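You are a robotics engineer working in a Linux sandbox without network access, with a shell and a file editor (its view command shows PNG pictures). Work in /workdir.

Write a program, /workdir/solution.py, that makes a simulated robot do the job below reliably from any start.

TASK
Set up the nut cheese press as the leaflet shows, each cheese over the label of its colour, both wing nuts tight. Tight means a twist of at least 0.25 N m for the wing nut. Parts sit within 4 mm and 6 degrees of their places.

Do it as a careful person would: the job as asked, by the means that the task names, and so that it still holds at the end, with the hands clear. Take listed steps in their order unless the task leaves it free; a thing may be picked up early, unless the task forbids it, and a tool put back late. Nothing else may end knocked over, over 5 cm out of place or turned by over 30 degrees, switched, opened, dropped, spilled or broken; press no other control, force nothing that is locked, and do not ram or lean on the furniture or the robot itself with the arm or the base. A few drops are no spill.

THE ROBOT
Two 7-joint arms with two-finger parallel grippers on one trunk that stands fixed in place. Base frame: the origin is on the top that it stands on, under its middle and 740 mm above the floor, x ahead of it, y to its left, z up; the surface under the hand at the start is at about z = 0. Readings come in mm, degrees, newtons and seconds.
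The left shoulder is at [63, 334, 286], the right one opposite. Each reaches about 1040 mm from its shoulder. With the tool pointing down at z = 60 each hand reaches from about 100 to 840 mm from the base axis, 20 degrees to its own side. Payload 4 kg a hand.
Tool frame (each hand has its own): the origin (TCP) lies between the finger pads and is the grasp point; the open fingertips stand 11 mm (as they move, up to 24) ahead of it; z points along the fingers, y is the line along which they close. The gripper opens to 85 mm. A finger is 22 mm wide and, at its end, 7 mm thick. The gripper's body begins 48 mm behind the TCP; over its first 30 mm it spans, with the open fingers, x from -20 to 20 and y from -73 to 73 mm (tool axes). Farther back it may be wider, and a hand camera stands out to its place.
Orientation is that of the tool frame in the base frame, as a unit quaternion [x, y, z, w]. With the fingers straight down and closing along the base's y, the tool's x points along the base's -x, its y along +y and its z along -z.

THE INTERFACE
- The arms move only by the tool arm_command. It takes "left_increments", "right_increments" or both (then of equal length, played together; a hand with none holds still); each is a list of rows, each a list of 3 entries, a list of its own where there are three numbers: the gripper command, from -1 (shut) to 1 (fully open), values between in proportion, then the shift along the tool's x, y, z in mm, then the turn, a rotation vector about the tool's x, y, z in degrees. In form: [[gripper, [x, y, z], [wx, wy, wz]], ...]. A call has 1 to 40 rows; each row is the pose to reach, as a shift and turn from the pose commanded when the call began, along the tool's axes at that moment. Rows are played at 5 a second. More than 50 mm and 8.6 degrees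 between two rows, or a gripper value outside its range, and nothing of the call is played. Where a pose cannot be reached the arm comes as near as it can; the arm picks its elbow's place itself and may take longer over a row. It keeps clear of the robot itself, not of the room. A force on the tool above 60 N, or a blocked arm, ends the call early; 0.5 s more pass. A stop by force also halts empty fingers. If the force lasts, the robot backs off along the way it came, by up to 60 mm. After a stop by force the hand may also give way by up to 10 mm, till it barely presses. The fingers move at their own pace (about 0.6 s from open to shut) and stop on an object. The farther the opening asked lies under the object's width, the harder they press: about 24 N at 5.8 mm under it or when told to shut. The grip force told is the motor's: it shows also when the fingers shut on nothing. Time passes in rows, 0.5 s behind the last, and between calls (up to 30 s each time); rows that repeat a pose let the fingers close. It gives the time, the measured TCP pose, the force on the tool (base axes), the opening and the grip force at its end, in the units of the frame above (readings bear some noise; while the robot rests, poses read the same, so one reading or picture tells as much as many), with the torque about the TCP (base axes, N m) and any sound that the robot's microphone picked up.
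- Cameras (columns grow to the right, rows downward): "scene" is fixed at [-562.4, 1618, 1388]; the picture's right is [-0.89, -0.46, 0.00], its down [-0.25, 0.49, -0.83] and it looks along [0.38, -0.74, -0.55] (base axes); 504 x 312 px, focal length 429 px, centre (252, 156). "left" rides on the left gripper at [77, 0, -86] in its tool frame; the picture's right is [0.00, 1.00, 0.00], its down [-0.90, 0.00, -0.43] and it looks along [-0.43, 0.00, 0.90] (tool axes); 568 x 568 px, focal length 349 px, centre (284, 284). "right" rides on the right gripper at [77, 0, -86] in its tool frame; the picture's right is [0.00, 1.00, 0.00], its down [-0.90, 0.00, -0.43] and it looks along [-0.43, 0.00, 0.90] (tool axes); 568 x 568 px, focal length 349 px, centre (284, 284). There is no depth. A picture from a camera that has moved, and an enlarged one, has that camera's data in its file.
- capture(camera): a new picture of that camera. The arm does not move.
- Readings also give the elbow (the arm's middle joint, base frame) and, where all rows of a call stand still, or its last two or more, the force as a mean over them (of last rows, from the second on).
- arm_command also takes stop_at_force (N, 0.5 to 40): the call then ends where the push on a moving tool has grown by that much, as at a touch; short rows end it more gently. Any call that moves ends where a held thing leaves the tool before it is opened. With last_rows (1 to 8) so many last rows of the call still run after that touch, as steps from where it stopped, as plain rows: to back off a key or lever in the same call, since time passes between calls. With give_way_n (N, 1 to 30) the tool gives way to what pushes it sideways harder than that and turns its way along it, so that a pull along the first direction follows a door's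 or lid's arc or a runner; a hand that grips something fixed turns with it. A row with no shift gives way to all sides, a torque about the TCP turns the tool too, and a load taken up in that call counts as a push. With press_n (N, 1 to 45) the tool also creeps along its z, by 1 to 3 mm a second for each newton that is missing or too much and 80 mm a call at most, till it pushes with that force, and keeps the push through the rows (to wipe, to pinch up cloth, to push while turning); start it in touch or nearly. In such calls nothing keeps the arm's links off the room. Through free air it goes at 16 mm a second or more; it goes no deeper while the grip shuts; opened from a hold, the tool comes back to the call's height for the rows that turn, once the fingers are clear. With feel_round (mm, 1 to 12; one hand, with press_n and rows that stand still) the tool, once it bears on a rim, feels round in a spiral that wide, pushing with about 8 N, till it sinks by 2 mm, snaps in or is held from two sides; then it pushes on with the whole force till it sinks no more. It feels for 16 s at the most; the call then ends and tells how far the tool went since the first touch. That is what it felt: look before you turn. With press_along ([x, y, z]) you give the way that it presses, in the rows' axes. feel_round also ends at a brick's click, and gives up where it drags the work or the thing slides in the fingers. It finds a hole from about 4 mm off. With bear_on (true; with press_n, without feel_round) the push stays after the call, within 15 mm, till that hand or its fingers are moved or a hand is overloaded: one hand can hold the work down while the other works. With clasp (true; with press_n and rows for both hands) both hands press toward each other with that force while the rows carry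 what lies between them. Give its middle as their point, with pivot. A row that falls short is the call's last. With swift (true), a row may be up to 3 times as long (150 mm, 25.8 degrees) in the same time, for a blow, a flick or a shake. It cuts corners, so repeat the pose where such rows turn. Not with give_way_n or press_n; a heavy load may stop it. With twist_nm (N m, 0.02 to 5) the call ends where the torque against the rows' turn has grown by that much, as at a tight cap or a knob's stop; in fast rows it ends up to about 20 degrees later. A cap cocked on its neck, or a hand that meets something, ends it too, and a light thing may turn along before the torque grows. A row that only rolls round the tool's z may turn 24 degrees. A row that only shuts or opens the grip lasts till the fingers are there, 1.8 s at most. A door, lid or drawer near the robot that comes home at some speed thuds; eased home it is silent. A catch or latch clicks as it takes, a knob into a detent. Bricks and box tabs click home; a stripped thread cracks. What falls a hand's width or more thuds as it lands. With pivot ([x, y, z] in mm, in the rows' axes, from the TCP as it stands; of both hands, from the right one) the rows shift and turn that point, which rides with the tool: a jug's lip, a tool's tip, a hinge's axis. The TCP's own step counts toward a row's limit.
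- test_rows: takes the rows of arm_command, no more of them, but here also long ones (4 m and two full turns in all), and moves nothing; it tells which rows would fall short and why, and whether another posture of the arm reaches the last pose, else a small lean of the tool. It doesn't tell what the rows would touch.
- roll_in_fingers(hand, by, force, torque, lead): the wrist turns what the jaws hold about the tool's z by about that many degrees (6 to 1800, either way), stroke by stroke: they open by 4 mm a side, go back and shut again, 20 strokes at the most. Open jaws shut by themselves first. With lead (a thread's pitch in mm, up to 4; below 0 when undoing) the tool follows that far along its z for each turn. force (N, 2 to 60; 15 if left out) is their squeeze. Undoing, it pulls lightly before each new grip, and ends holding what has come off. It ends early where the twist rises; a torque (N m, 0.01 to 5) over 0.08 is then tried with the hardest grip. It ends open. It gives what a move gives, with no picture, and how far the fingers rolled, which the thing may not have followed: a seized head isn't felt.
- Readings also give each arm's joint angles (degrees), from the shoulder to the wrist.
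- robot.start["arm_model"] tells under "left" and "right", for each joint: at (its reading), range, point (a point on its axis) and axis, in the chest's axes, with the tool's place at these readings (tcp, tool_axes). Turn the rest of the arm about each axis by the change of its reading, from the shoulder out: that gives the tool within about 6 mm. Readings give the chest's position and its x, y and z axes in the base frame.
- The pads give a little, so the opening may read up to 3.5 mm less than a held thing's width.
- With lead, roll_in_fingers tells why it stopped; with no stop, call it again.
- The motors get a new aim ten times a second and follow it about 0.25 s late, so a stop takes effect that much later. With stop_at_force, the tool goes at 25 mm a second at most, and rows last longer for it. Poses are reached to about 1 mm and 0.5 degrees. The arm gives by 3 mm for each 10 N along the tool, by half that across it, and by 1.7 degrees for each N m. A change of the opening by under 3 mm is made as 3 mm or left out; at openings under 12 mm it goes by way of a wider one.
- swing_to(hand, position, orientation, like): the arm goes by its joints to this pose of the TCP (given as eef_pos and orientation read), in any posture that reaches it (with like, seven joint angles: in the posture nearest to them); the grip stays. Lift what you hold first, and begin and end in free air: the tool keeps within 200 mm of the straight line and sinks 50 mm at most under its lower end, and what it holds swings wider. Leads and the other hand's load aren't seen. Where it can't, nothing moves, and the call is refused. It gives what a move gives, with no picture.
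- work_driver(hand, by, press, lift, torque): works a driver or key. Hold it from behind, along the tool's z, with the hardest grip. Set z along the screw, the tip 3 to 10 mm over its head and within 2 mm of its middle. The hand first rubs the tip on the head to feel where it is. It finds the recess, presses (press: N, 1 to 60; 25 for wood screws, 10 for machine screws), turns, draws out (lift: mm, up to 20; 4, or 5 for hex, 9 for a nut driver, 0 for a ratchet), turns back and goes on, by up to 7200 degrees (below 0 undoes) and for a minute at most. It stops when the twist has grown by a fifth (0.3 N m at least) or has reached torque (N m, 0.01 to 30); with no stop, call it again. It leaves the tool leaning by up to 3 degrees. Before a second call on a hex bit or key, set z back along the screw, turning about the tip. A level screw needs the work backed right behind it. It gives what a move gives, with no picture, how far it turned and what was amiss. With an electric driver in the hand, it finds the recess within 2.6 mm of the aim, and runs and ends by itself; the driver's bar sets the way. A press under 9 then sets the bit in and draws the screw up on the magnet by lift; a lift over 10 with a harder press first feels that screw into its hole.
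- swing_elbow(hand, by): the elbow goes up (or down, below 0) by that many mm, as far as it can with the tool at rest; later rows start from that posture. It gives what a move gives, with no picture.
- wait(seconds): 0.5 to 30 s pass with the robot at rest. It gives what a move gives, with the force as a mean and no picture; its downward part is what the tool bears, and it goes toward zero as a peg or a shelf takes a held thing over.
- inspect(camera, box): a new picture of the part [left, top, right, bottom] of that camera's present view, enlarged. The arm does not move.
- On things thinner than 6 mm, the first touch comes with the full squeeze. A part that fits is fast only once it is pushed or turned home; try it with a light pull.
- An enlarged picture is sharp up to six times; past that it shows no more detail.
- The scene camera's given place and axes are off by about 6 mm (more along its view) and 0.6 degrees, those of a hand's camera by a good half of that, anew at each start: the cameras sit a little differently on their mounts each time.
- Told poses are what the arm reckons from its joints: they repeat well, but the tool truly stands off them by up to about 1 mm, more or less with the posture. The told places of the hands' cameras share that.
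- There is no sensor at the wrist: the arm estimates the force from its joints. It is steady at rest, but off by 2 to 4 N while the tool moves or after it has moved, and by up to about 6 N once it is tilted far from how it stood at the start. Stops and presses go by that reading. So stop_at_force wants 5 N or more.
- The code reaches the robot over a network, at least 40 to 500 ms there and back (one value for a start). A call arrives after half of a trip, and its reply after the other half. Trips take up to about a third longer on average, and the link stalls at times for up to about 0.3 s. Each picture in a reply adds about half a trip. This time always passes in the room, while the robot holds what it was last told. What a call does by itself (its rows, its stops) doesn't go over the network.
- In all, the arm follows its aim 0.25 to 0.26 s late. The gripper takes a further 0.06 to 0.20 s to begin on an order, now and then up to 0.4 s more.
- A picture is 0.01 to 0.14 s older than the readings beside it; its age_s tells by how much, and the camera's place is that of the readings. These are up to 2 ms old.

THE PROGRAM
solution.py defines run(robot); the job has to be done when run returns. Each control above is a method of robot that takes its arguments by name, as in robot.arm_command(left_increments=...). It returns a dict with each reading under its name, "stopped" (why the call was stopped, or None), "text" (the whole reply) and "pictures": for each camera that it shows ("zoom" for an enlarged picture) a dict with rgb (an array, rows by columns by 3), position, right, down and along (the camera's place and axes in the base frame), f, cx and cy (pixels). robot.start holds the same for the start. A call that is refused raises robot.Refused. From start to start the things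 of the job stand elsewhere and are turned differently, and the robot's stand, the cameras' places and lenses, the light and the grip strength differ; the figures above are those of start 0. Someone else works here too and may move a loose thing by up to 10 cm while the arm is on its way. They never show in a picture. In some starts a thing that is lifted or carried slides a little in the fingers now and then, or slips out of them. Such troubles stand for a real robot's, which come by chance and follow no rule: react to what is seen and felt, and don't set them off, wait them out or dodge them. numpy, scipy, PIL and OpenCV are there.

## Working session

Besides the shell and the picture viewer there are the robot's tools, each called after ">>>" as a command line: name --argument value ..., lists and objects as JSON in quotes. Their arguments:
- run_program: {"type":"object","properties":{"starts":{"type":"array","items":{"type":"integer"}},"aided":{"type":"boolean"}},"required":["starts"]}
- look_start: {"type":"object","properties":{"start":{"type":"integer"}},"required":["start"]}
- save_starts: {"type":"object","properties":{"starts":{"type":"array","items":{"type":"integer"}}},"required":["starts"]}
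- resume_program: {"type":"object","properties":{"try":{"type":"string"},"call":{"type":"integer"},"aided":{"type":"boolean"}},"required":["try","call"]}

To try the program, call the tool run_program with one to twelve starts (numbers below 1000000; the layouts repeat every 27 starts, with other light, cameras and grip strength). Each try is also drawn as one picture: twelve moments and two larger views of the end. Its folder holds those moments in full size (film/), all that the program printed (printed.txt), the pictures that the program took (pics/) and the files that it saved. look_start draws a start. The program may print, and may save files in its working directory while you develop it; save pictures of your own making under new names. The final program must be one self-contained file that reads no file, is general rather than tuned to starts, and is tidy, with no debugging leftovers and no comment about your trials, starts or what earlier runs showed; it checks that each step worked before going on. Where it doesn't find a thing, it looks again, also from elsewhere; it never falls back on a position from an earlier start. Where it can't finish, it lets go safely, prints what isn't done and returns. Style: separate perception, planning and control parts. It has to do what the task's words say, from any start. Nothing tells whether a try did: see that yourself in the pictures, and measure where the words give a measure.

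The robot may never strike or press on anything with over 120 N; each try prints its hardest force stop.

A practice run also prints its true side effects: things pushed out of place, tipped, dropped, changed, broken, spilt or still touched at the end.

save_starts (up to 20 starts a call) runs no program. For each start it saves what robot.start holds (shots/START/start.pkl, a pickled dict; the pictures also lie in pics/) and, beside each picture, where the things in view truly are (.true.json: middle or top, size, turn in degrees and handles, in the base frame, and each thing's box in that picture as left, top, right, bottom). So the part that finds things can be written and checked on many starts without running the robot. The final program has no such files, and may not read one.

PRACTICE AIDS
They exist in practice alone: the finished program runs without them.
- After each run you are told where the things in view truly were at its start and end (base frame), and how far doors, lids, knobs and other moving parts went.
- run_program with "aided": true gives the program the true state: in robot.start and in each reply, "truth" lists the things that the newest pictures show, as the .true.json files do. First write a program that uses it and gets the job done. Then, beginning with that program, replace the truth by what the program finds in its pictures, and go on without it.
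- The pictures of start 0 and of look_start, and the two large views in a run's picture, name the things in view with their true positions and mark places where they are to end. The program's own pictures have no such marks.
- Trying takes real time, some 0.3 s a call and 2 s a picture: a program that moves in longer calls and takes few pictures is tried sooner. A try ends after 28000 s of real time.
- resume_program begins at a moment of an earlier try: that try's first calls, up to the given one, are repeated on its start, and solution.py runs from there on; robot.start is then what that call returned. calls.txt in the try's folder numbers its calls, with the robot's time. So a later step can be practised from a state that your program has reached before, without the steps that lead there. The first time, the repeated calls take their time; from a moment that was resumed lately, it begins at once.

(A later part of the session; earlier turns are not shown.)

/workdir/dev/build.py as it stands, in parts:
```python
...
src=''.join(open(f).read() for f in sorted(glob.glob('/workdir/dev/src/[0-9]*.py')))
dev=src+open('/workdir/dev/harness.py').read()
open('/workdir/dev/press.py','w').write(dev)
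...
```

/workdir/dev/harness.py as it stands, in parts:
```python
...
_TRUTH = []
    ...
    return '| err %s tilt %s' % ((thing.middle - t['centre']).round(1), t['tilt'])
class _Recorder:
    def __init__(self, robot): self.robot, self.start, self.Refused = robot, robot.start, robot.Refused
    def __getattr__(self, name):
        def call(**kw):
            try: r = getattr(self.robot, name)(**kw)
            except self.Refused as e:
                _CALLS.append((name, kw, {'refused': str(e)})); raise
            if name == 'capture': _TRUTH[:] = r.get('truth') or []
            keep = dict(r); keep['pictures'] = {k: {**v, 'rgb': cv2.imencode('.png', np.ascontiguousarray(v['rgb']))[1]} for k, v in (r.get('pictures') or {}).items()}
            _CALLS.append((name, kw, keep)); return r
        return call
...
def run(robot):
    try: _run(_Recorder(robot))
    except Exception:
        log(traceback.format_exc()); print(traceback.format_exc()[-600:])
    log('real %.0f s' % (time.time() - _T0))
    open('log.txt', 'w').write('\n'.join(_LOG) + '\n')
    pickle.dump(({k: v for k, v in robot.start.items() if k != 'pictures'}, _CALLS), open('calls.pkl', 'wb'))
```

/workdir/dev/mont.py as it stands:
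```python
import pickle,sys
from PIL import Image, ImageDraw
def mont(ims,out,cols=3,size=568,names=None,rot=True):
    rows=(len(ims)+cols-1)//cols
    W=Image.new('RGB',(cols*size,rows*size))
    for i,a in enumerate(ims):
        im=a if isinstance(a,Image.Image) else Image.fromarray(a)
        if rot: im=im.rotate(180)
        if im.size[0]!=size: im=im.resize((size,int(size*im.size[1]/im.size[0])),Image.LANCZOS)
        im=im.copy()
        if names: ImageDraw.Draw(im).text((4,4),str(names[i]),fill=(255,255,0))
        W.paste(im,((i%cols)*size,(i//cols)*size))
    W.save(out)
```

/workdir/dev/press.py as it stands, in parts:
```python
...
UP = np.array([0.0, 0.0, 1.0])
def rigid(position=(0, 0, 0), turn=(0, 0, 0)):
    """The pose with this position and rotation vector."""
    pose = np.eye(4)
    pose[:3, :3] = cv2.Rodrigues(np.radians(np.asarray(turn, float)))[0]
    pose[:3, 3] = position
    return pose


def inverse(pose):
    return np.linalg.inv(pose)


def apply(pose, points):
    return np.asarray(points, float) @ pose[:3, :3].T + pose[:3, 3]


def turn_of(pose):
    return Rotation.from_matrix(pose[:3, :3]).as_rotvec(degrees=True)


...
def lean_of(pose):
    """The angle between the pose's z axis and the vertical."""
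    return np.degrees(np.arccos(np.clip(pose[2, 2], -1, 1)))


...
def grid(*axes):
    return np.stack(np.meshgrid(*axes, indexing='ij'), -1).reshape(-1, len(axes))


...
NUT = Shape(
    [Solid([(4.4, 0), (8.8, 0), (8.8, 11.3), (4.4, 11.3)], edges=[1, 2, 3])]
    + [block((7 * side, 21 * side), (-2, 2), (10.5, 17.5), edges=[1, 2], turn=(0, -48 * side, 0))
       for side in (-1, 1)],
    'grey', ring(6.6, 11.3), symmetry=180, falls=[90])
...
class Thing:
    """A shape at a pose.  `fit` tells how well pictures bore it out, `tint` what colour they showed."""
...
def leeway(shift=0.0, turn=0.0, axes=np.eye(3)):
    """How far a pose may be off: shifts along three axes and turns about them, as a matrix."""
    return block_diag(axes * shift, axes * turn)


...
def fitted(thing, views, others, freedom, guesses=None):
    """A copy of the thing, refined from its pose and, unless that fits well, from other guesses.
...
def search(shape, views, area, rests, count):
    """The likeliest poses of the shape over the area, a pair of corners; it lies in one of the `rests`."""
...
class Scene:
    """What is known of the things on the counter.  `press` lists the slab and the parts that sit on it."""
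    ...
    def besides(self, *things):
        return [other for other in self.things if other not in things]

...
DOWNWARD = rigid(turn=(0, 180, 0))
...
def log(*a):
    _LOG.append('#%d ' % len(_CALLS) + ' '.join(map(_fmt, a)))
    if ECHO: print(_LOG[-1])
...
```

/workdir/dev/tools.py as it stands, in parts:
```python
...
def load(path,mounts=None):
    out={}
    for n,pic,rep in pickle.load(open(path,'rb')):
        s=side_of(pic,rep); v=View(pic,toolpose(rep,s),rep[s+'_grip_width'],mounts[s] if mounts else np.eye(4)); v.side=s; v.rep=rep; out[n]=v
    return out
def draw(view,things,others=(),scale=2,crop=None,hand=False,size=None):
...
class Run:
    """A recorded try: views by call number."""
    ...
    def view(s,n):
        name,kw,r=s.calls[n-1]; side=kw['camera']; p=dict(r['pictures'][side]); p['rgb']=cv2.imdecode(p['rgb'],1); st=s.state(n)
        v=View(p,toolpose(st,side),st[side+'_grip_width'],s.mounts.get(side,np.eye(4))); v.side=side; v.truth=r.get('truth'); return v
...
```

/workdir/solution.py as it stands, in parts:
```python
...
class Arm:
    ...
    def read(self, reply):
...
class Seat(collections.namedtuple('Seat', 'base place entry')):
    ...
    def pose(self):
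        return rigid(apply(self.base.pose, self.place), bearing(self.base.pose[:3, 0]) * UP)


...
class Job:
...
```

```bash
cd /workdir && cat dev/src/5_planning.py dev/src/1_geometry.py
```

```text
# ====================================================================================== planning

SHOULDERS = {'left': np.array([60.0, 330.0, 286.0]), 'right': np.array([60.0, -330.0, 286.0])}
UPPER_ARM, FOREARM, WRIST = 420.0, 314.0, 309.5
DOWNWARD = rigid(turn=(0, 180, 0))
CLEARANCE = 14.0
MARGINS = (1.5, 4.5, 7.5, 13.5)

# How a part is held: its width there; the openings to come down with, to let go with and to ask for when
# squeezing; and, best first, the heights of the fingertips on it and the tool's offsets along it and pitches.
Grip = collections.namedtuple('Grip', 'width approach release squeeze tips offsets pitches spin', defaults=[0])
PITCHES = (0, 6, -6, 12, -12, 18)
GRIPS = {
    PAN: Grip(76, 85, 85, 71, (5.5, 10), (0, 12, -12), PITCHES[:3]),
    PLATE: Grip(44.6, 56, 50, 40, (8.6,), (0,), (0,)),
    MOULD: Grip(53, 66, 60, 48, (20, 28), (0,), PITCHES),
    CHEESE: Grip(43.5, 58, 50, 40.3, (7.5, 12), (0,), PITCHES),
    PLUNGER: Grip(22, 36, 32, 17.5, (20.5,), (0,), PITCHES),
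    BAR: Grip(32, 50, 44, 0, (2.5, 7), (0, 15, -15), (0,)),
    SPRING: Grip(16.4, 30, 26, 12.5, (6, 14), (0,), PITCHES[:5]),
    NUT: Grip(17.6, 34, 52, 0, (2.4,), (0,), (0,)),
}


def tipped(part):
    return lean_of(part.pose) > 35


def grip_for(part):
    """How to take the part; one that has tipped over is taken at a slant, so that the wrist can stand it up."""
    grip = GRIPS[part.shape]
    if tipped(part):
        grip = grip._replace(offsets=(0, 3, -3), pitches=(45, -45, 33, -33, 57, -57))
        if part.shape is NUT:
            grip = grip._replace(width=41, approach=54, squeeze=36, tips=(4, 8), spin=90)
    return grip


def hand_pose(stance):
    """The tool's pose for a stance: x, y, z, yaw, and the lean as a turn about x and y."""
    return rigid(stance[:3], (*stance[4:], 0)) @ rigid(turn=stance[3] * UP) @ DOWNWARD


def wrist_from_shoulder(pose, side):
    return pose[:3, 3] - WRIST * pose[:3, 2] - SHOULDERS[side]


def stance_of(pose, side):
    """The stance for a pose, its yaw counted within the one turn that the last joint can make."""
    lean = unit(np.cross(pose[:3, 2], UP)) * (180 - lean_of(pose))
    yaw = bearing((rigid(turn=-lean) @ pose @ DOWNWARD)[:3, 0])
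    azimuth = bearing(wrist_from_shoulder(pose, side))
    return np.array([*pose[:3, 3], azimuth + (yaw - azimuth) % 360, *lean[:2]])


def wrist_turn(pose, side):
    """The tool's yaw as the last joint sees it, from 0 to 360."""
    return stance_of(pose, side)[3] - bearing(wrist_from_shoulder(pose, side))


def within_reach(pose, side, spare=0):
    """Whether the arm reaches the pose with its elbow up and in front, and its wrist's joints well within range."""
    wrist = wrist_from_shoulder(pose, side)
    distance = np.linalg.norm(wrist)
    if not 260 + spare < distance < 715 - spare:
        return False
    elevation = (np.arcsin(wrist[2] / distance)
                 + np.arccos((UPPER_ARM ** 2 + distance ** 2 - FOREARM ** 2) / (2 * UPPER_ARM * distance)))
    elbow = UPPER_ARM * np.array([*np.cos(elevation) * unit(wrist[:2]), np.sin(elevation)])
    x, y, z = unit(wrist - elbow) @ pose[:3, :3]
    return (np.degrees(elevation) < 92 - spare and 12 < np.degrees(np.arccos(z)) < 114 - spare
            and max(abs(bearing((x, y))), abs(wrist_turn(pose, side) - 180)) < 165 - 2 * spare)


def swivel_of(elbow, pose, side):
    """The angle by which the elbow stands out of the upright plane through shoulder and wrist."""
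    axis = unit(wrist_from_shoulder(pose, side))
    across = unit(np.cross(UP, axis))
    elbow = elbow - SHOULDERS[side]
    return bearing((elbow @ np.cross(axis, across), elbow @ across))


@functools.lru_cache(maxsize=None)
def hand_points(opening):
    """The points of the hand's skin that can meet something from above."""
    points = hand_shape(opening).skin
    points = points[np.argsort(-points[:, 2])]
    _, lowest = np.unique(np.round(points / (3, 3, 12)), axis=0, return_index=True)
    return points[lowest]


def crowding(terrain, points):
    """A cost for coming straight down to the points: it grows as they near things, and is endless at a touch."""
    if terrain.rise(points, MARGINS[0]) > 0.5:
        return np.inf
    return sum(weight * np.clip(terrain.rise(points, margin), 0, 25)
               for margin, weight in zip(MARGINS[1:], (1.5, 0.6, 0.2)))


def holds(grip):
    """The ways to hold a part, as poses of the tool in the part's frame, each with its cost."""
    for tips, offset, pitch in grid(grip.tips, grip.offsets, grip.pitches):
        place = rigid((offset, 0, tips + 11 * np.sin(np.radians(abs(pitch)))), (0, pitch, 0))
        yield (rigid(turn=grip.spin * UP) @ place @ DOWNWARD @ rigid(-fingertip(grip.width) * UP),
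               0.5 * (tips - grip.tips[0]) + 0.1 * abs(offset) + 0.15 * abs(abs(pitch) - grip.pitches[0]))


def options(terrain, side, shape, pose, hold, openings):
    """The tool poses that give this hold on a part at this pose, as (cost, yaw, tool pose)."""
    points = np.vstack([hand_points(round(opening)) for opening in openings])
    tools = [pose @ rigid(turn=spin * UP) @ hold for spin in np.arange(0, 360, shape.symmetry or 15)]
    found = [(crowding(terrain, apply(tool, points)) + 0.1 * (180 - lean_of(tool)), stance_of(tool, side)[3], tool)
             for tool in tools
             if lean_of(tool) > 115 and within_reach(tool, side, 6) and within_reach(shifted(tool, 70 * UP), side, 6)]
    return [option for option in found if option[0] < np.inf]


def release_options(terrain, side, shape, grip, destination, hold):
    """As `options`, for letting go; it counts against a pose if the hand can come to it only from high above."""
    def climb(tool):
        points = apply(tool, hand_points(round(grip.width))) + 20 * UP
        return min(max(0, *(terrain.rise(points + (way * x, 0, 0), 4.5) for x in (20, 40, 60))) for way in (1, -1))

    if shape is NUT and destination[2, 3] > ROD_TOP - 20:
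        terrain = Terrain([])
    return [(cost + 0.15 * climb(tool), yaw, tool)
            for cost, yaw, tool in options(terrain, side, shape, destination, hold, (grip.width, grip.release))]


def plan_grasp(terrain, side, part, destination, yaw):
    """The tool pose at which to take the part so that it can be let go at the destination; None if there is none."""
    best, grip = (np.inf, None), grip_for(part)
    for hold, effort in holds(grip):
        if effort >= best[0]:
            continue
        grasps = options(terrain, side, part.shape, part.pose, hold, (grip.width, grip.approach))
        releases = grasps and release_options(terrain, side, part.shape, grip, destination, hold)
        for cost, grasp_yaw, tool in grasps:
            for release_cost, release_yaw, _ in releases:
                total = effort + cost + release_cost + 0.02 * (abs(grasp_yaw - yaw) + abs(release_yaw - grasp_yaw))
                if total < best[0]:
                    best = total, tool
    log('grasp', part.name, best[0], best[1] is not None and stance_of(best[1], side))  #DEV
    return best[1]


def plan_release(terrain, side, shape, grip, destination, hold, yaw):
    """The tool pose at which to let go of a part that is held in this way; None if there is none."""
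    return min(release_options(terrain, side, shape, grip, destination, hold),
               key=lambda option: option[0] + 0.02 * abs(option[1] - yaw), default=[None])[-1]


def free_spots(terrain, part):
    """Upright poses for the part on level places with room round them, the nearest first."""
    places = grid(np.arange(240, 500, 25), np.arange(-500, 420, 25))
    for place in sorted(places, key=lambda place: np.linalg.norm(place - part.middle[:2])):
        points = apply(rigid((*place, 0), 90 * UP), part.shape.skin)
        floor = terrain.heights[terrain.cells(points)].min()
        if floor <= TRAY_FLOOR and terrain.rise(points * (1, 1, 0), 21) < floor + 0.5:
            yield rigid((*place, floor), 90 * UP)


def between(corners, shift, turn, ease=0):
    """Stances along the corners, at most `shift` and `turn` apart; with `ease` closer at the bends and ends."""
    corners = np.array(corners)
    steps = np.diff(corners, axis=0)
    turn /= 1 + np.abs(corners[:, 4:]).max() / 200
    lengths = np.maximum(np.linalg.norm(steps[:, :3], axis=1) / shift, np.linalg.norm(steps[:, 3:], axis=1) / turn)
    bends = np.linalg.norm(np.diff(np.pad(unit(steps[:, :3]), ((1, 1), (0, 0))), axis=0), axis=1)
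    marks = np.concatenate([[0], np.cumsum(lengths + ease * (bends[:-1] + bends[1:]) / 2)])
    places = np.linspace(0, marks[-1], max(1, int(np.ceil(marks[-1]))) + 1)[1:]
    return np.column_stack([np.interp(places, marks, values) for values in corners.T])


def clear_heights(terrain, stances, points, lowest, narrows):
    """Heights at which the points pass over the terrain at each of the stances, with one hump at the most.

    The margin at the sides shrinks toward both ends, over as many stances as `narrows` says.
    """
    index = np.arange(len(stances))
    margins = np.array(MARGINS)[np.digitize(np.minimum(index, index[::-1]), (1, 2, narrows))]
    heights = [stance[2] + CLEARANCE + terrain.rise(apply(hand_pose(stance), points), margin)
               for stance, margin in zip(stances, margins)]
    heights = np.maximum(heights, lowest)
    heights[[0, -1]] = np.maximum(heights, stances[:, 2])[[0, -1]]
    heights = (heights - 25 * np.maximum(np.abs(index - index[:, None]) - 1, 0)).max(1)
    return np.minimum(np.maximum.accumulate(heights), np.maximum.accumulate(heights[::-1])[::-1])


def detours(first, last):
    """Corners of ways from one stance to another: the straight one, and those by a lane nearer or farther out,
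    on which the hand has done its turning when it leaves the lane."""
    yield np.array([first, last])
    if np.linalg.norm((last - first)[:2]) > 100:
        for x, *parts in grid(np.arange(200, 490, 40), (0, 0.25, 0.5), (0.55, 0.8, 1)):
            plan = np.array([first[:2], *[(x, first[1] + part * (last - first)[1]) for part in parts], last[:2]])
            done = np.concatenate([[0], np.cumsum(np.linalg.norm(np.diff(plan, axis=0), axis=1))])
            yield np.hstack([plan, first[2:] + np.outer(np.minimum(done / done[2], 1), (last - first)[2:])])


def plan_route(terrain, side, start, goal, points, loaded):
    """Tool poses from start to goal, round or over what is in the way.  A load is kept low, in case it should fall.

    `points` are those of the hand and its load, in the tool frame.
    """
    first, last = stance_of(start, side), stance_of(goal, side)
    lowest = (min if loaded else max)(first[2], last[2])
    least, route, pace = np.inf, [], 45
    ways = list(detours(first, last)) if np.linalg.norm((last - first)[[0, 1, 3, 4, 5]]) > 5 else []
    for narrows, risk, step in ((3, 0, 45), (9, 100, 28))[:1 + loaded]:
        for corners in ways:
            cost = risk + np.linalg.norm(np.diff(corners[:, :2], axis=0), axis=1).sum()
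            if cost + 20 > least:
                continue
            stances = np.vstack([first, between(corners * (1, 1, 0, 1, 1, 1), 12, 5)])
            stances[1:, 2], stances[-1, 2] = lowest, last[2]
            stances[:, 2] = clear_heights(terrain, stances, points, lowest, narrows)
            cost += 2 * (stances[:, 2].max() - lowest) + 0.2 * loaded * (stances[:, 2] - lowest).sum()
            if cost + 20 < least:
                cost += 300 * sum(not within_reach(hand_pose(stance), side) for stance in stances[::2])
            if cost + 20 < least:
                least, route, pace = cost, stances, step
    path = [first]
    for stance in (*route, last):
        if np.abs(stance - path[-1]).max() > 0.1 or (stance is last and len(path) == 1):
            path += list(between([path[-1], stance], 15, 8))
    return [hand_pose(stance) for stance in between(path, pace, 8, ease=0.7)]


def viewpoints(terrain, side, point, height, yaw):
    """Two tool poses from which the camera looks down on the point from different sides."""
    poses = [hand_pose([*point[:2] - 25 * np.array([np.cos(np.radians(turn)), np.sin(np.radians(turn))]),
                        height, turn, 0, lean])
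             for lean in (0, 12, -12) for turn in range(0, 360, 30)]
    poses = [shifted(pose, max(0, 20 + terrain.rise(apply(pose, hand_points(85)), 13.5)) * UP) for pose in poses]
    poses = [pose for pose in poses if within_reach(pose, side, 3)]
    chosen = []
    for away in (0, 120)[:len(poses)]:
        chosen.append(min(poses, key=lambda pose: abs(abs(stance_of(pose, side)[3] - yaw) - away)
                          - 2 * lean_of(pose) + pose[2, 3]))
        yaw = stance_of(chosen[-1], side)[3]
    return chosen
"""Set up the nut cheese press.

The parts go on in the leaflet's order: drip pan, drain plates, moulds, cheeses (each over its label),
plungers, bar, springs and wing nuts.  The program has five sections:

  shapes      the geometry of the parts and of the hand
  perception  finds the parts by fitting their edges to the hand cameras' pictures
  planning    chooses grasps and paths on a height map of what has been found
  control     moves the arms, with guarded approaches
  job         the steps of the leaflet, each checked before the next begins

Lengths are in mm, angles in degrees, poses are 4 x 4 matrices in the base frame.
"""
import collections
import contextlib
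import functools
import itertools

import cv2
import numpy as np
from scipy.linalg import block_diag
from scipy.optimize import linear_sum_assignment
from scipy.spatial.transform import Rotation

UP = np.array([0.0, 0.0, 1.0])


def rigid(position=(0, 0, 0), turn=(0, 0, 0)):
    """The pose with this position and rotation vector."""
    pose = np.eye(4)
    pose[:3, :3] = cv2.Rodrigues(np.radians(np.asarray(turn, float)))[0]
    pose[:3, 3] = position
    return pose


def inverse(pose):
    return np.linalg.inv(pose)


def apply(pose, points):
    return np.asarray(points, float) @ pose[:3, :3].T + pose[:3, 3]


def turn_of(pose):
    return Rotation.from_matrix(pose[:3, :3]).as_rotvec(degrees=True)


def shifted(pose, by):
    return rigid(by) @ pose


def nudged(pose, by, turn, about=(0, 0, 0)):
    """The pose shifted, and turned in the base frame about one of its own points."""
    pivot = apply(pose, about)
    return rigid(pivot + by, turn) @ rigid(-pivot) @ pose


def bearing(vector):
    return np.degrees(np.arctan2(vector[1], vector[0]))


def wrapped(angle, period=360):
    return (angle + period / 2) % period - period / 2


def lean_of(pose):
    """The angle between the pose's z axis and the vertical."""
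    return np.degrees(np.arccos(np.clip(pose[2, 2], -1, 1)))


def unit(vectors):
    return vectors / (np.linalg.norm(vectors, axis=-1, keepdims=True) + 1e-12)


def grid(*axes):
    return np.stack(np.meshgrid(*axes, indexing='ij'), -1).reshape(-1, len(axes))


def spread(reach, step):
    """Evenly spaced values from -reach to reach, zero among them."""
    count = int(np.ceil(reach / step - 1e-9))
    return np.linspace(-reach, reach, 2 * count + 1)
```

```bash
cd /workdir && cat > /tmp/b2.py <<'E'
import re,glob,collections,sys,numpy as np
np.set_printoptions(precision=2,suppress=True,linewidth=200)
S=collections.defaultdict(list)
for f in sorted(glob.glob('runs/%s_start*/log.txt'%sys.argv[1])):
    for l in open(f):
        m=re.match(r'#(\d+) (follow|held|check|sought|rod) ?([a-z ]*?) (\d\.\d\d) ',l)
        if not m: continue
        e=re.search(r'err \[([^\]]*)\]',l)
        e=np.array(e.group(1).split(),float) if e else np.zeros(3)
        ok=np.abs(e).max()<4
        S[m.group(2),m.group(3),ok].append((float(m.group(4)),*e))
for k in sorted(S):
    a=np.array(S[k]); print(k,len(a),'fit',np.percentile(a[:,0],[0,10,50,100]), 'err sd',a[:,1:].std(0) if k[2] else '', 'mean',a[:,1:].mean(0) if k[2] else '')
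E
python /tmp/b2.py 010; for s in 3 5 10 16 17; do echo S $s; awk '/===== bar/{f=1} /===== spring/{f=0} f' runs/010_start$s/log.txt | grep -E "held bar|follow slab|entry|seat|check|stop_at_force" | cut -c1-150 | tail -6; done
```

```text
('check', 'bar', np.False_) 21 fit [0.   0.   0.07 0.36] err sd  mean 
('check', 'bar', np.True_) 5 fit [0.81 0.83 0.88 0.93] err sd [0.26 0.93 0.21] mean [-0.1   0.22 -0.86]
('check', 'cheese', np.False_) 1 fit [0.36 0.36 0.36 0.36] err sd  mean 
('check', 'cheese', np.True_) 21 fit [0.64 0.7  0.74 0.79] err sd [0.48 0.64 0.32] mean [-0.02  0.09 -0.74]
('check', 'drain plate', np.False_) 2 fit [0.15 0.16 0.18 0.21] err sd  mean 
('check', 'drain plate', np.True_) 21 fit [0.61 0.66 0.74 0.8 ] err sd [0.31 0.51 0.6 ] mean [0.38 0.48 0.72]
('check', 'drip pan', np.False_) 1 fit [0.27 0.27 0.27 0.27] err sd  mean 
('check', 'drip pan', np.True_) 7 fit [0.71 0.71 0.76 0.78] err sd [0.38 0.44 0.72] mean [ 0.23  0.49 -0.7 ]
('check', 'mould', np.True_) 21 fit [0.75 0.77 0.8  0.86] err sd [0.32 0.44 0.33] mean [ 0.02  0.25 -0.18]
('check', 'plunger', np.True_) 22 fit [0.57 0.59 0.7  0.76] err sd [0.66 0.88 1.24] mean [-0.05  0.25  0.11]
('check', 'spring', np.False_) 3 fit [0.05 0.17 0.64 0.71] err sd  mean 
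('check', 'spring', np.True_) 8 fit [0.53 0.58 0.66 0.75] err sd [0.52 0.62 0.63] mean [ 0.01 -0.26 -1.44]
('follow', 'bar', np.True_) 7 fit [0.83 0.9  0.96 0.97] err sd [0.53 0.77 0.47] mean [-0.11  0.   -0.3 ]
('follow', 'cheese', np.False_) 1 fit [0.12 0.12 0.12 0.12] err sd  mean 
('follow', 'cheese', np.True_) 21 fit [0.76 0.77 0.84 0.91] err sd [0.44 0.7  0.  ] mean [0.15 0.33 0.  ]
('follow', 'drain plate', np.True_) 45 fit [0.51 0.56 0.71 0.79] err sd [0.43 0.57 0.25] mean [0.25 0.3  0.17]
('follow', 'drip pan', np.False_) 2 fit [0.43 0.43 0.43 0.44] err sd  mean 
('follow', 'drip pan', np.True_) 31 fit [0.61 0.63 0.7  0.83] err sd [0.63 0.46 0.59] mean [ 0.09  0.41 -0.66]
('follow', 'mould', np.True_) 65 fit [0.64 0.69 0.78 0.93] err sd [0.53 0.58 0.09] mean [-0.03  0.46 -0.06]
('follow', 'plunger', np.True_) 21 fit [0.65 0.69 0.77 0.83] err sd [0.52 0.65 0.  ] mean [ 0.06 -0.16 -0.2 ]
('follow', 'slab', np.False_) 54 fit [0.01 0.02 0.02 0.05] err sd  mean 
('follow', 'slab', np.True_) 22 fit [0.34 0.35 0.8  0.89] err sd [0.54 0.99 0.04] mean [-0.04 -0.18 -0.23]
('follow', 'spring', np.False_) 2 fit [0.71 0.71 0.72 0.73] err sd  mean 
('follow', 'spring', np.True_) 9 fit [0.68 0.69 0.75 0.82] err sd [0.44 0.59 0.13] mean [ 0.02 -0.18 -0.76]
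('follow', 'wing nut', np.False_) 2 fit [0.02 0.02 0.02 0.02] err sd  mean 
('follow', 'wing nut', np.True_) 15 fit [0.02 0.03 0.67 0.72] err sd [0.31 0.43 0.11] mean [-0.2   0.   -0.07]
('held', 'bar', np.True_) 6 fit [0.57 0.62 0.76 0.87] err sd [0.37 0.68 0.44] mean [ 0.1   0.15 -0.77]
('held', 'cheese', np.True_) 21 fit [0.46 0.48 0.58 0.7 ] err sd [0.47 0.63 0.48] mean [-0.11 -0.25 -0.85]
('held', 'drain plate', np.True_) 25 fit [0.52 0.58 0.64 0.71] err sd [0.41 0.29 0.61] mean [ 0.01  0.22 -0.  ]
('held', 'drip pan', np.False_) 6 fit [0.12 0.14 0.15 0.17] err sd  mean 
('held', 'drip pan', np.True_) 16 fit [0.54 0.58 0.67 0.71] err sd [0.5  0.4  0.79] mean [-0.    0.53 -0.54]
('held', 'mould', np.True_) 21 fit [0.56 0.68 0.72 0.79] err sd [0.41 0.49 0.37] mean [ 0.34  0.32 -0.18]
('held', 'plunger', np.False_) 4 fit [0.3  0.31 0.32 0.35] err sd  mean 
('held', 'plunger', np.True_) 21 fit [0.53 0.57 0.64 0.71] err sd [0.64 0.8  0.79] mean [ 0.02 -0.34 -0.83]
('held', 'spring', np.False_) 3 fit [0.54 0.56 0.62 0.65] err sd  mean 
('held', 'spring', np.True_) 8 fit [0.5  0.54 0.6  0.67] err sd [0.22 0.41 0.31] mean [-0.1  -0.34 -1.07]
('held', 'wing nut', np.True_) 32 fit [0.52 0.56 0.64 0.69] err sd [0.31 0.45 0.59] mean [0.16 0.2  0.32]
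('rod', '', np.True_) 42 fit [0.04 0.09 0.14 0.72] err sd [0. 0. 0.] mean [0. 0. 0.]
('sought', 'bar', np.False_) 1 fit [0.62 0.62 0.62 0.62] err sd  mean 
('sought', 'bar', np.True_) 8 fit [0.85 0.85 0.86 0.94] err sd [0.15 0.32 0.12] mean [ 0.6  -0.1  -0.82]
('sought', 'cheese', np.True_) 1 fit [0.77 0.77 0.77 0.77] err sd [0. 0. 0.] mean [0.6 0.4 0. ]
('sought', 'drain plate', np.True_) 2 fit [0.66 0.67 0.7  0.74] err sd [0.75 0.4  0.75] mean [ 0.05 -0.1   0.75]
('sought', 'drip pan', np.False_) 1 fit [0.42 0.42 0.42 0.42] err sd  mean 
('sought', 'mould', np.True_) 1 fit [0.9 0.9 0.9 0.9] err sd [0. 0. 0.] mean [ 0.   0.7 -0.2]
('sought', 'spring', np.True_) 1 fit [0.79 0.79 0.79 0.79] err sd [0. 0. 0.] mean [-0.6 -0.5 -0.4]
('sought', 'wing nut', np.False_) 1 fit [0.73 0.73 0.73 0.73] err sd  mean 
('sought', 'wing nut', np.True_) 25 fit [0.45 0.5  0.54 0.7 ] err sd [0.29 0.32 0.08] mean [-0.08 -0.01 -0.03]
S 3
#189 held bar 0.76 [-0.04  0.41  0.23] [-0.    0.28  0.  ] | err [ 0.5 -0.7 -1.4] tilt 0
#189 follow slab 0.78 [345.29 -20.12   0.  ] [-0.99  1.72  0.  ] | err [ 0.3 -0.1 -0.2] tilt 0
#191 entry [  0.06  -0.15 -59.55] 0.15
#192    r t=355.9 n=13 [344.9 -19.1 143.1 270.2   0.2   0.2] e [ 0.02 -0.23 16.74] [-0.  -0.   0.2] w 31.90 27.50 F [ 0.7 -0.3  2.8] Tz 0.31 sw 16 q7 
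#192 seat bar [  0.02  -0.28 -14.95] [ 0.7 -0.3  2.8]
#194 check bar 0.81 [ 0.02  0.5  -1.25] 0.21 | err [ 0.3 -0.6 -1.1] tilt 0
S 5
#185 held bar 0.81 [-0.03 -0.17  0.55] [-0.   -0.12 -0.  ] | err [-0.5 -0.2 -0.5] tilt 1
#185 follow slab 0.79 [352.01 -21.96   0.  ] [-0.98  0.27  0.  ] | err [ 0.   0.  -0.3] tilt 0
#187 entry [ -0.39   0.42 -58.58] 0.22
#188    r t=350.4 n=13 [352.5 -21.8 128.2 267.4   0.5  -0.3] e [1.27 0.18 0.63] [ 0.1 -0.3  0.1] w 31.90 40.90 F [ 0.8 -0.3  3.5] Tz 0.07 sw 6 q7 51 s
#188 seat bar [-0.46  0.09  1.12] [ 0.8 -0.3  3.5]
#190 check bar 0.86 [-0.22 -0.12 -1.23] 0.16 | err [-0.2 -0.1 -1.1] tilt 0
S 10
#184 held bar 0.87 [-0.24  0.11  0.27] [ 0.   -0.22 -0.  ] | err [ 0.5 -0.6 -0.2] tilt 2
#184 follow slab 0.74 [373.01 -35.11   0.  ] [-1.05  1.39  0.  ] | err [ 0.  -1.1 -0.2] tilt 0
#186 entry [  0.17  -0.26 -58.77] 0.47
#187    r t=400.1 n=13 [373.1 -34.3 129.5  90.2   0.3   0.2] e [0.56 0.65 2.38] [ 0.6  0.1 -0.4] w 31.90 44.60 F [-0.8  0.6  4.3] Tz -0.01 sw 15 q7 -1
#187 seat bar [ 0.09 -0.55 -0.66] [-0.8  0.6  4.3]
#189 check bar 0.88 [-0.1  -0.44 -0.96] 0.17 | err [-0.1 -0.6 -0.8] tilt 0
S 16
#182 held bar 0.68 [ 0.03 -0.01  0.53] [0.   0.52 0.  ] | err [-0.2  1.  -0.7] tilt 0
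#182 follow slab 0.78 [375.41 -19.49   0.  ] [-1.07  0.78  0.  ] | err [ 0.4  0.5 -0.2] tilt 0
#184 entry [  0.69   0.11 -59.01] 0.28
#185    r t=380.6 n=13 [375.8 -19.4 127.7 269.8   0.    0.2] e [0.19 0.39 1.38] [0.  0.1 0. ] w 32.00 38.80 F [-0.1  1.4  0.6] Tz 0.06 sw 15 q7 65 sto
#185 seat bar [-0.31 -0.29  0.99] [-0.1  1.4  0.6]
#187 check bar 0.93 [ 0.14 -0.01 -0.86] 0.15 | err [-0.5  0.5 -0.7] tilt 0
S 17
#178 held bar 0.75 [0.01 0.12 0.67] [-0.   -0.26  0.  ] | err [ 0.3  0.8 -0.5] tilt 0
#178 follow slab 0.83 [344.02 -19.18   0.  ] [-0.79 -0.39  0.  ] | err [ 0.   0.8 -0.3] tilt 0
#180 entry [  0.19   0.36 -59.61] 0.17
#181    r t=334.0 n=13 [344.4 -18.5 127.7 269.6   0.1  -0.4] e [ 0.67 -0.33  1.03] [ 0.  -0.2  0.2] w 31.90 43.30 F [-0.5 -0.8  3.1] Tz 0.05 sw 10 q7 
#181 seat bar [-0.65 -0.31  0.69] [-0.5 -0.8  3.1]
#183 check bar 0.90 [-0.06  0.99 -0.75] 0.40 | err [-0.   1.9 -0.6] tilt 0
```

```bash
cd /workdir && for s in 0 3 5 9 10 16 17; do awk '/===== cheese/{f=1} /===== plunger/{f=0} f' runs/010_start$s/log.txt | grep -E " n=1 " | grep -oE "w 4[0-9.]+ [0-9.]+" | awk 'NR%2==1' | tr '\n' ';'; echo; done; python - <<'E'
import json,glob,collections
d=collections.defaultdict(set)
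for f in glob.glob('/workdir/shots/*/pics/*.true.json')+glob.glob('/workdir/shots/*/*.true.json'):
    j=json.load(open(f)); 
    for t in (j if isinstance(j,list) else j.get('things',j.get('truth',[]))):
        if not any(k in t['name'] for k in ('press','plate','mould','cheese','pan','nut')): d[t['name']].add((tuple(t['centre']),tuple(t['size'])))
for k,v in d.items(): print(k,len(v),sorted(v)[:4])
E
```

```text
w 42.00 3.40;w 43.20 8.80;w 43.20 10.10;
w 42.00 3.50;w 43.20 7.80;w 43.20 7.50;
w 41.60 4.20;w 42.90 10.60;w 42.90 11.50;
w 42.00 4.50;w 43.20 9.90;w 43.70 9.20;
w 41.60 4.30;w 43.10 10.50;w 43.50 10.60;
w 41.70 4.60;w 43.20 13.80;w 43.50 14.80;
w 41.40 3.80;w 43.30 12.70;w 43.30 12.20;
```

```bash
cd /workdir && awk '/===== plunger/{f++} f==1' runs/010_start9/log.txt | cut -c1-200; grep -h "^#[0-9]* seat" runs/010_start*/log.txt | awk '{ $1=""; print }' | sed 's/\[ /[/g' | sort | awk '{k=$2 $3; if ($3 ~ /\[/) k=$2; match($0,/\[[^]]*\]/); s=substr($0,RSTART+1,RLENGTH-2); split(s,a," "); out[k]=out[k] " " sprintf("%.1f",a[3])} END {for (k in out) print k, out[k]}'
```

```text
#137 ===== plunger
#137 grasp plunger 0.59 [ 344.22 -237.54   49.23  300.     -0.     -0.  ]
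#138    r t=252.4 n=12 [ 343.7 -237.9  109.3  299.9   -0.     0.4] e [-0.52 -0.36  0.07] [-0.   0.4 -0.1] w 35.50 0.10 F [ 0.  -1.   0.3] Tz -0.21 sw -4 q7 96 
#139 follow plunger 0.77 [ 343.08 -237.33    4.  ] [-1.13  0.21  0.  ] | err [-0.9  0.7 -0.2] tilt 0
#140    r t=253.7 n=1 [ 343.  -236.9   75.1  299.9   -0.1    0.2] e [-0.6   0.07 -0.07] [-0.1  0.2 -0.2] w 35.50 0.00 F [-0.5  0.1 -0.6] Tz -0.05 sw -5 q7 94 
#141    r t=255.4 n=6 [ 343.2 -237.7   48.9  300.    -0.1    0.2] e [-0.49 -0.3  -0.4 ] [-0.1  0.2 -0.1] w 36.00 0.00 F [ 0.7  0.  -0.6] Tz -0.06 sw -4 q7 92 stop_at_force
#142    r t=256.4 n=1 [ 343.4 -238.    48.9  299.9   -0.1    0.2] e [-0.29 -0.6  -0.4 ] [-0.1  0.2 -0.2] w 21.60 16.40 F [ 0.   0.1 -0.5] Tz -0.11 sw -4 q7 92 
#143    r t=260.9 n=14 [347.8 -80.6 137.7 300.2  -0.1   0.5] e [ 0.08 -0.2  -0.5 ] [ 0.   0.3 -0. ] w 22.30 18.40 F [-1.2 -1.2 -1.8] Tz -0.14 sw -4 q7 76 
#144 held plunger 0.32 [1.67 0.08 8.11] [ 6.26  3.6  -0.03] | err [0.4 7.5 3.5] tilt 14
#144 follow mould 0.73 [348.65 -79.7   31.3 ] [1.4  0.12 0.  ] | err [-1.3  1.3  0. ] tilt 0
#145    r t=262.5 n=1 [349.7 -78.8 133.6 300.2  -0.2   0.4] e [0.46 1.3  3.9 ] [-0.   0.2 -0. ] w 22.30 18.30 F [-1.5  0.5  6.6] Tz -0.14 sw -4 q7 75 
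#145 entry [ -0.45  -1.46 -27.4 ] -89.98
#146    r t=263.7 n=10 [350.  -78.3 132.3 300.3   0.1   0.2] e [ 0.75  1.96 28.1 ] [ 0.3 -0.   0.1] w 22.80 20.10 F [ 1.  -0.1 -0.9] Tz -0.19 sw -4 q7 75 stop_at_force stopped in row 3 (right hand): t
#146 seat plunger [ -0.89  -2.19 -26.1 ] [ 1.  -0.1 -0.9]
#147 held plunger 0.32 [0.23 0.01 6.12] [-0.1  -0.06  0.  ] | err [0.4 6.6 4.1] tilt 16
#148    r t=265.8 n=1 [348.9 -80.5 138.2 300.3   0.1   0.2] e [-0.22 -0.21  0.  ] [ 0.3 -0.   0.1] w 22.80 19.90 F [ 0.1  0.1 -2.6] Tz -0.15 sw -4 q7 76 
#149 held plunger 0.30 [ 0.33 -0.04  8.43] [ 5.81  3.34 -0.03] | err [0.2 6.5 1.7] tilt 16
#149 follow mould 0.66 [348.64 -81.9   31.3 ] [-0.01 -2.2   0.  ] | err [-1.4  1.1  0. ] tilt 0
#150    r t=267.6 n=1 [350.2 -81.4 132.7 300.3   0.2   0. ] e [0.88 1.07 3.5 ] [ 0.3 -0.2  0.1] w 22.80 19.60 F [-0.8  1.9  6. ] Tz -0.11 sw -4 q7 76 
#150 entry [ -1.22  -1.32 -26.5 ] 89.92
#151    r t=268.9 n=10 [350.5 -80.9 132.8 300.3   0.5  -0.1] e [ 1.52  1.82 28.6 ] [ 0.6 -0.3  0.1] w 23.30 20.20 F [0.3 0.3 0.9] Tz -0.15 sw -4 q7 76 stop_at_force stopped in row 3 (right hand): the 
#151 seat plunger [ -1.66  -2.05 -26.61] [0.3 0.3 0.9]
#152 held plunger 0.35 [-0.71 -0.03  8.55] [ 5.32  3.06 -0.03] | err [1.5 6.4 2.1] tilt 16
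#153    r t=277.9 n=2 [352.4 -82.  113.2 300.1   0.2  -0.1] e [  1.9  -1.1 -19.6] [ 0.3 -0.3 -0.1] w 21.60 16.30 F [-0.6 -0.4  2.1] Tz -0.13 sw -5 q7 75 press_n press_along feel_round the right tool w
#154    r t=279.0 n=2 [349.7 -82.6 137.4 300.2   0.4  -0.2] e [ 0.59 -0.11 -0.8 ] [ 0.5 -0.4 -0. ] w 21.60 16.00 F [ 1.1 -0.1 -1.9] Tz -0.11 sw -5 q7 75 
#155 held plunger 0.53 [-2.62 -0.39  6.63] [-0.34 -0.19  0.  ] | err [-1.6  1.8  1.7] tilt 0
#155 follow mould 0.73 [348.74 -81.64  31.3 ] [0.1  0.26 0.  ] | err [-1.3  1.4  0. ] tilt 0
#156    r t=280.6 n=1 [347.  -79.6 136.  300.3   0.2  -0.3] e [-0.2   0.4  -0.64] [ 0.4 -0.5  0.1] w 21.60 16.40 F [ 1.   0.2 -1.2] Tz -0.08 sw -5 q7 74 
#156 entry [  0.75  -0.38 -23.17] 89.92
#157    r t=283.0 n=9 [348.4 -79.9 112.8 300.1   0.3  -0.2] e [0.46 0.48 1.33] [ 0.4 -0.4 -0.1] w 21.60 15.50 F [0.  0.2 4.5] Tz 0.04 sw -5 q7 74 stop_at_force
#157 seat plunger [-0.56 -0.13  0.03] [0.  0.2 4.5]
#158    r t=285.6 n=4 [348.1 -80.7 165.3 300.1   0.2  -0.3] e [-0.3 -0.8 -2.5] [ 0.4 -0.5 -0.1] w 31.70 0.00 F [ 0.2  0.5 -1.9] Tz -0.15 sw -5 q7 75 
#159 check plunger 0.71 [ 0.87 -1.    3.22] 3.53 | err [-1.8  2.5  3.3] tilt 0
#160    r t=288.1 n=3 [336.2 -59.7 177.1 300.3   0.4  -0.2] e [-0.4   0.19  0.08] [ 0.4 -0.2  0.3] w 85.20 0.10 F [ 1.7 -1.1 -1. ] Tz -0.16 sw -5 q7 71 
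#162    r t=292.3 n=17 [374.1 -81.1 187.  180.1   0.2  -0.2] e [0.   0.45 0.47] [ 0.2 -0.2  0.1] w 85.20 0.10 F [-0.7 -0.1 -1.4] Tz -0.01 sw 5 q7 -31 
#163 check plunger 0.62 [ 0.41 -1.98 -1.39] 1.84 | err [-1.4  0.8 -1.3] tilt 0
drippan  -14.4 -0.2 0.1 -14.4 -0.3 -2.3 -2.8 -2.5 -2.9 -2.8 -2.7 -0.5 -13.9
drainplate  -0.2 0.3 0.7 -0.0 0.2 1.6 0.5 0.2 -0.4 0.4 0.7 -1.1 -0.1 -3.5 -2.1 -0.8 0.1 0.3 0.2 -0.0 0.1 0.0 -1.4
wingnut  1.6 2.6 2.1 1.4 -0.8 2.0 1.9 1.8 2.4 2.0 2.2 1.8 1.4 2.2 -1.9 2.1 1.6 2.2 0.2 1.2 1.7 -4.2 1.1 2.4 2.6 2.0 2.4 2.4 1.6 2.5
cheese  -36.2 -34.8 -33.5 -35.1 -34.8 -33.4 -35.2 -35.2 -28.5 -33.6 -34.2 -35.2 -36.1 -34.4 -35.2 -33.7 -34.4 -35.2 -33.9 -34.1 -33.8
mould  0.6 -0.2 -0.7 -0.2 0.7 0.1 0.5 0.2 0.3 0.1 0.1 -0.3 0.3 0.7 -0.3 0.1 0.5 0.6 0.5 -0.1 0.7
plunger  1.7 1.3 1.2 1.1 -0.5 1.4 0.7 0.6 0.0 1.1 1.7 1.9 1.6 0.9 -26.1 1.7 -26.6 0.7 0.9 0.8 1.4 0.8 1.4
spring  1.6 0.4 0.5 1.5 1.4 0.8 1.4 -0.1 -27.5 0.1
bar  1.0 1.1 0.7 -14.9 -0.7 -36.6
```

```bash
cd /workdir && nproc && free -g | head -2 && cat dev/build.py && cp -r dev/src dev/src_010 && python - <<'E'
import re
p='/workdir/dev/harness.py'; s=open(p).read()
s=s.replace("class _Recorder:","""_STATES = {}; _JOB = []
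_job_init = Job.__init__
def _init(self, robot):
    _job_init(self, robot); _JOB[:] = [self]
Job.__init__ = _init
def _snapshot():
    job = _JOB[0]; sc = job.scene; names = {id(v): k for k, v in globals().items() if isinstance(v, Shape)}
    pack = lambda t: (t.name, names[id(t.shape)], t.pose.copy(), t.fit, t.tint)
    return dict(things=[pack(t) for t in sc.things], fixtures=[pack(t) for t in sc.fixtures], press=[sc.things.index(t) for t in sc.press], labels=job.labels,
                arms={a.side: dict(mount=a.mount, aim=a.aim, pose=a.pose, opening=a.opening, width=a.width, hold=a.hold, grip=a.grip and tuple(a.grip), load=sc.things.index(a.load) if a.load else None) for a in (job.left, job.right)})
class _Recorder:""")
s=s.replace("""            if name == 'capture': _TRUTH[:] = r.get('truth') or []
""","""            if name == 'capture': _TRUTH[:] = r.get('truth') or []; _STATES[len(_CALLS) + 1] = _snapshot()
""")
s+="    pickle.dump(_STATES, open('states.pkl', 'wb'))\n"
open(p,'w').write(s)
E
cat > dev/replay.py <<'E'
"""Replay a recorded try offline with the present solution.py; writes states.pkl and replay log into /tmp/replay/NAME."""
import sys, os, pickle, cv2, importlib.util
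cv2.setNumThreads(1)
name=sys.argv[1]; d='/workdir/runs/'+name
start,calls=pickle.load(open(d+'/calls.pkl','rb'))
spec=importlib.util.spec_from_file_location('sol',sys.argv[2] if len(sys.argv)>2 else '/workdir/solution.py'); sol=importlib.util.module_from_spec(spec); sys.modules['sol']=sol; spec.loader.exec_module(sol)
class Fake:
    class Refused(Exception): pass
    def __init__(s): s.start=start; s.k=0
    def __getattr__(s,n):
        def call(**kw):
            c=calls[s.k]; s.k+=1
            assert c[0]==n,(s.k,c[0],n)
            r=dict(c[2]); r['pictures']={k:{**v,'rgb':cv2.imdecode(v['rgb'],1)} for k,v in r.get('pictures',{}).items()}
            return r
        return call
os.makedirs('/tmp/replay/'+name,exist_ok=True); os.chdir('/tmp/replay/'+name)
sol.run(Fake())
E
python dev/build.py dev; export OMP_NUM_THREADS=1 OPENBLAS_NUM_THREADS=1; time (for s in 0 3 5 9 10 15 16 17; do python dev/replay.py 010_start$s > /tmp/rp$s.txt 2>&1 & done; wait); tail -n2 /tmp/rp*.txt | cut -c1-150; for s in 0 3 5 9 10 15 16 17; do cp /tmp/replay/010_start$s/states.pkl runs/010_start$s/; tail -1 /tmp/replay/010_start$s/log.txt; done
```

```text
2
               total        used        free      shared  buff/cache   available
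Mem:               3           0           3           0           0           3
import glob,sys
src=''.join(open(f).read() for f in sorted(glob.glob('/workdir/dev/src/[0-9]*.py')))
dev=src+open('/workdir/dev/harness.py').read()
open('/workdir/dev/press.py','w').write(dev)
final=''.join(l for l in src.splitlines(True) if not l.rstrip().endswith('#DEV'))
open('/workdir/dev/final.py','w').write(final)
if len(sys.argv)>1 and sys.argv[0].endswith('build.py'):
    open('/workdir/solution.py','w').write(final if sys.argv[1]=='final' else dev+''.join(open(f).read() for f in sys.argv[2:]))
Still running in the background as job /tmp/bash_jobs.1000/9905acb28828 (pid 4375).
```

```bash
tail -30 /tmp/bash_jobs.1000/9905acb28828/stdout | cut -c1-150; cd /workdir; cat >> dev/tools.py <<'E'
def _scene(s,n):
    if not hasattr(s,'states'): s.states=pickle.load(open(s.dir+'/states.pkl','rb'))
    st=s.states[n]; sc=Scene()
    def un(p):
        t=Thing(p[0],getattr(press,p[1]),p[2].copy()); t.fit,t.tint=p[3:]; return t
    sc.things=[un(p) for p in st['things']]; sc.fixtures=[un(p) for p in st['fixtures']]; sc.press=[sc.things[k] for k in st['press']]
    sc.arms=st['arms']; sc.labels=st['labels']
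    sc.load=next((sc.things[a['load']] for a in st['arms'].values() if a['load'] is not None),None)
    return sc
Run.scene=_scene
E
cat > /tmp/b3.py <<'E'
import sys,time; sys.path.insert(0,'/workdir/dev')
from tools import *
r=Run('010_start9')
def held2(part, view, others):
    tool = view.hand.pose; pad = apply(tool, 12 * UP)
    guesses = [(*apply(rigid(pad, pitch * tool[:3, 1]), part.middle - pad) - part.middle - slide * UP, *pitch * tool[:3, 1])
               for pitch, slide in grid((0, 7, -7, 14, -14), (0, 3.5, 7, 10.5))]
    freedom = leeway((0.8, 0.15, 1.5), (0, 1, 3 * (part.shape is NUT)), tool[:3,:3])
    return fitted(part, [view], others, freedom, guesses[1:])
ims=[]
for n in (144,147,149,152):
    sc=r.scene(n); v=r.view(n); t=time.time(); s=held2(sc.load,v,sc.besides(sc.load))
    tr=min([t for t in v.truth if 'plunger' in t['name']],key=lambda t:np.linalg.norm(s.middle-t['centre']))
    print(n,s.fit,s.middle,lean_of(s.pose),turn_of(inverse(v.hand.pose)@s.pose@DOWNWARD),tr['centre'],tr['tilt'],time.time()-t)
    ims.append(draw(v,[s],crop=(s.middle,45),size=450))
cv2.imwrite('/tmp/m.png',np.hstack(ims[:3])[...,::-1])
E
python /tmp/b3.py
```

```text
Trying the drip pan again: the drip pan does not go in
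Not done: I find no place for the drip pan

==> /tmp/rp16.txt <==
Trying the wing nut again: the wing nut does not catch the thread
Not done: I find no place for the wing nut

==> /tmp/rp17.txt <==
Trying the wing nut again: the wing nut does not catch the thread
Not done: I find no place for the wing nut

==> /tmp/rp3.txt <==
Trying the wing nut again: the fingers have no room at the wing nut
Not done: the wing nut will not go into its place

==> /tmp/rp5.txt <==
Trying the wing nut again: the wing nut does not catch the thread
Not done: the wing nut will not go into its place

==> /tmp/rp9.txt <==
Trying the bar again: the fingers have no room at the bar
Not done: I have lost the bar
#211 real 339 s
#310 real 825 s
#443 real 836 s
#251 real 640 s
#333 real 844 s
#63 real 298 s
#311 real 470 s
#362 real 612 s
144 0.33249749820014646 [345.82 -77.54 106.26] 7.055993696164501 [ -3.86   6.15 -60.01] [346.0, -86.0, 101.0] 14 0.8903951644897461
147 0.3459381784668767 [349.12 -77.1   97.88] 7.283239274139677 [ -3.95   6.29 -60.01] [349.0, -84.0, 97.0] 16 0.8781933784484863
149 0.29895869367545314 [347.99 -79.09 105.45] 6.411598235135718 [ -3.49   5.5  -60.03] [348.0, -86.0, 103.0] 16 0.874727725982666
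152 0.3201068327218832 [350.41 -80.28 101.05] 0.6069115780971343 [  0.    -0.53 -60.1 ] [349.0, -87.0, 97.0] 16 0.8830704689025879
```

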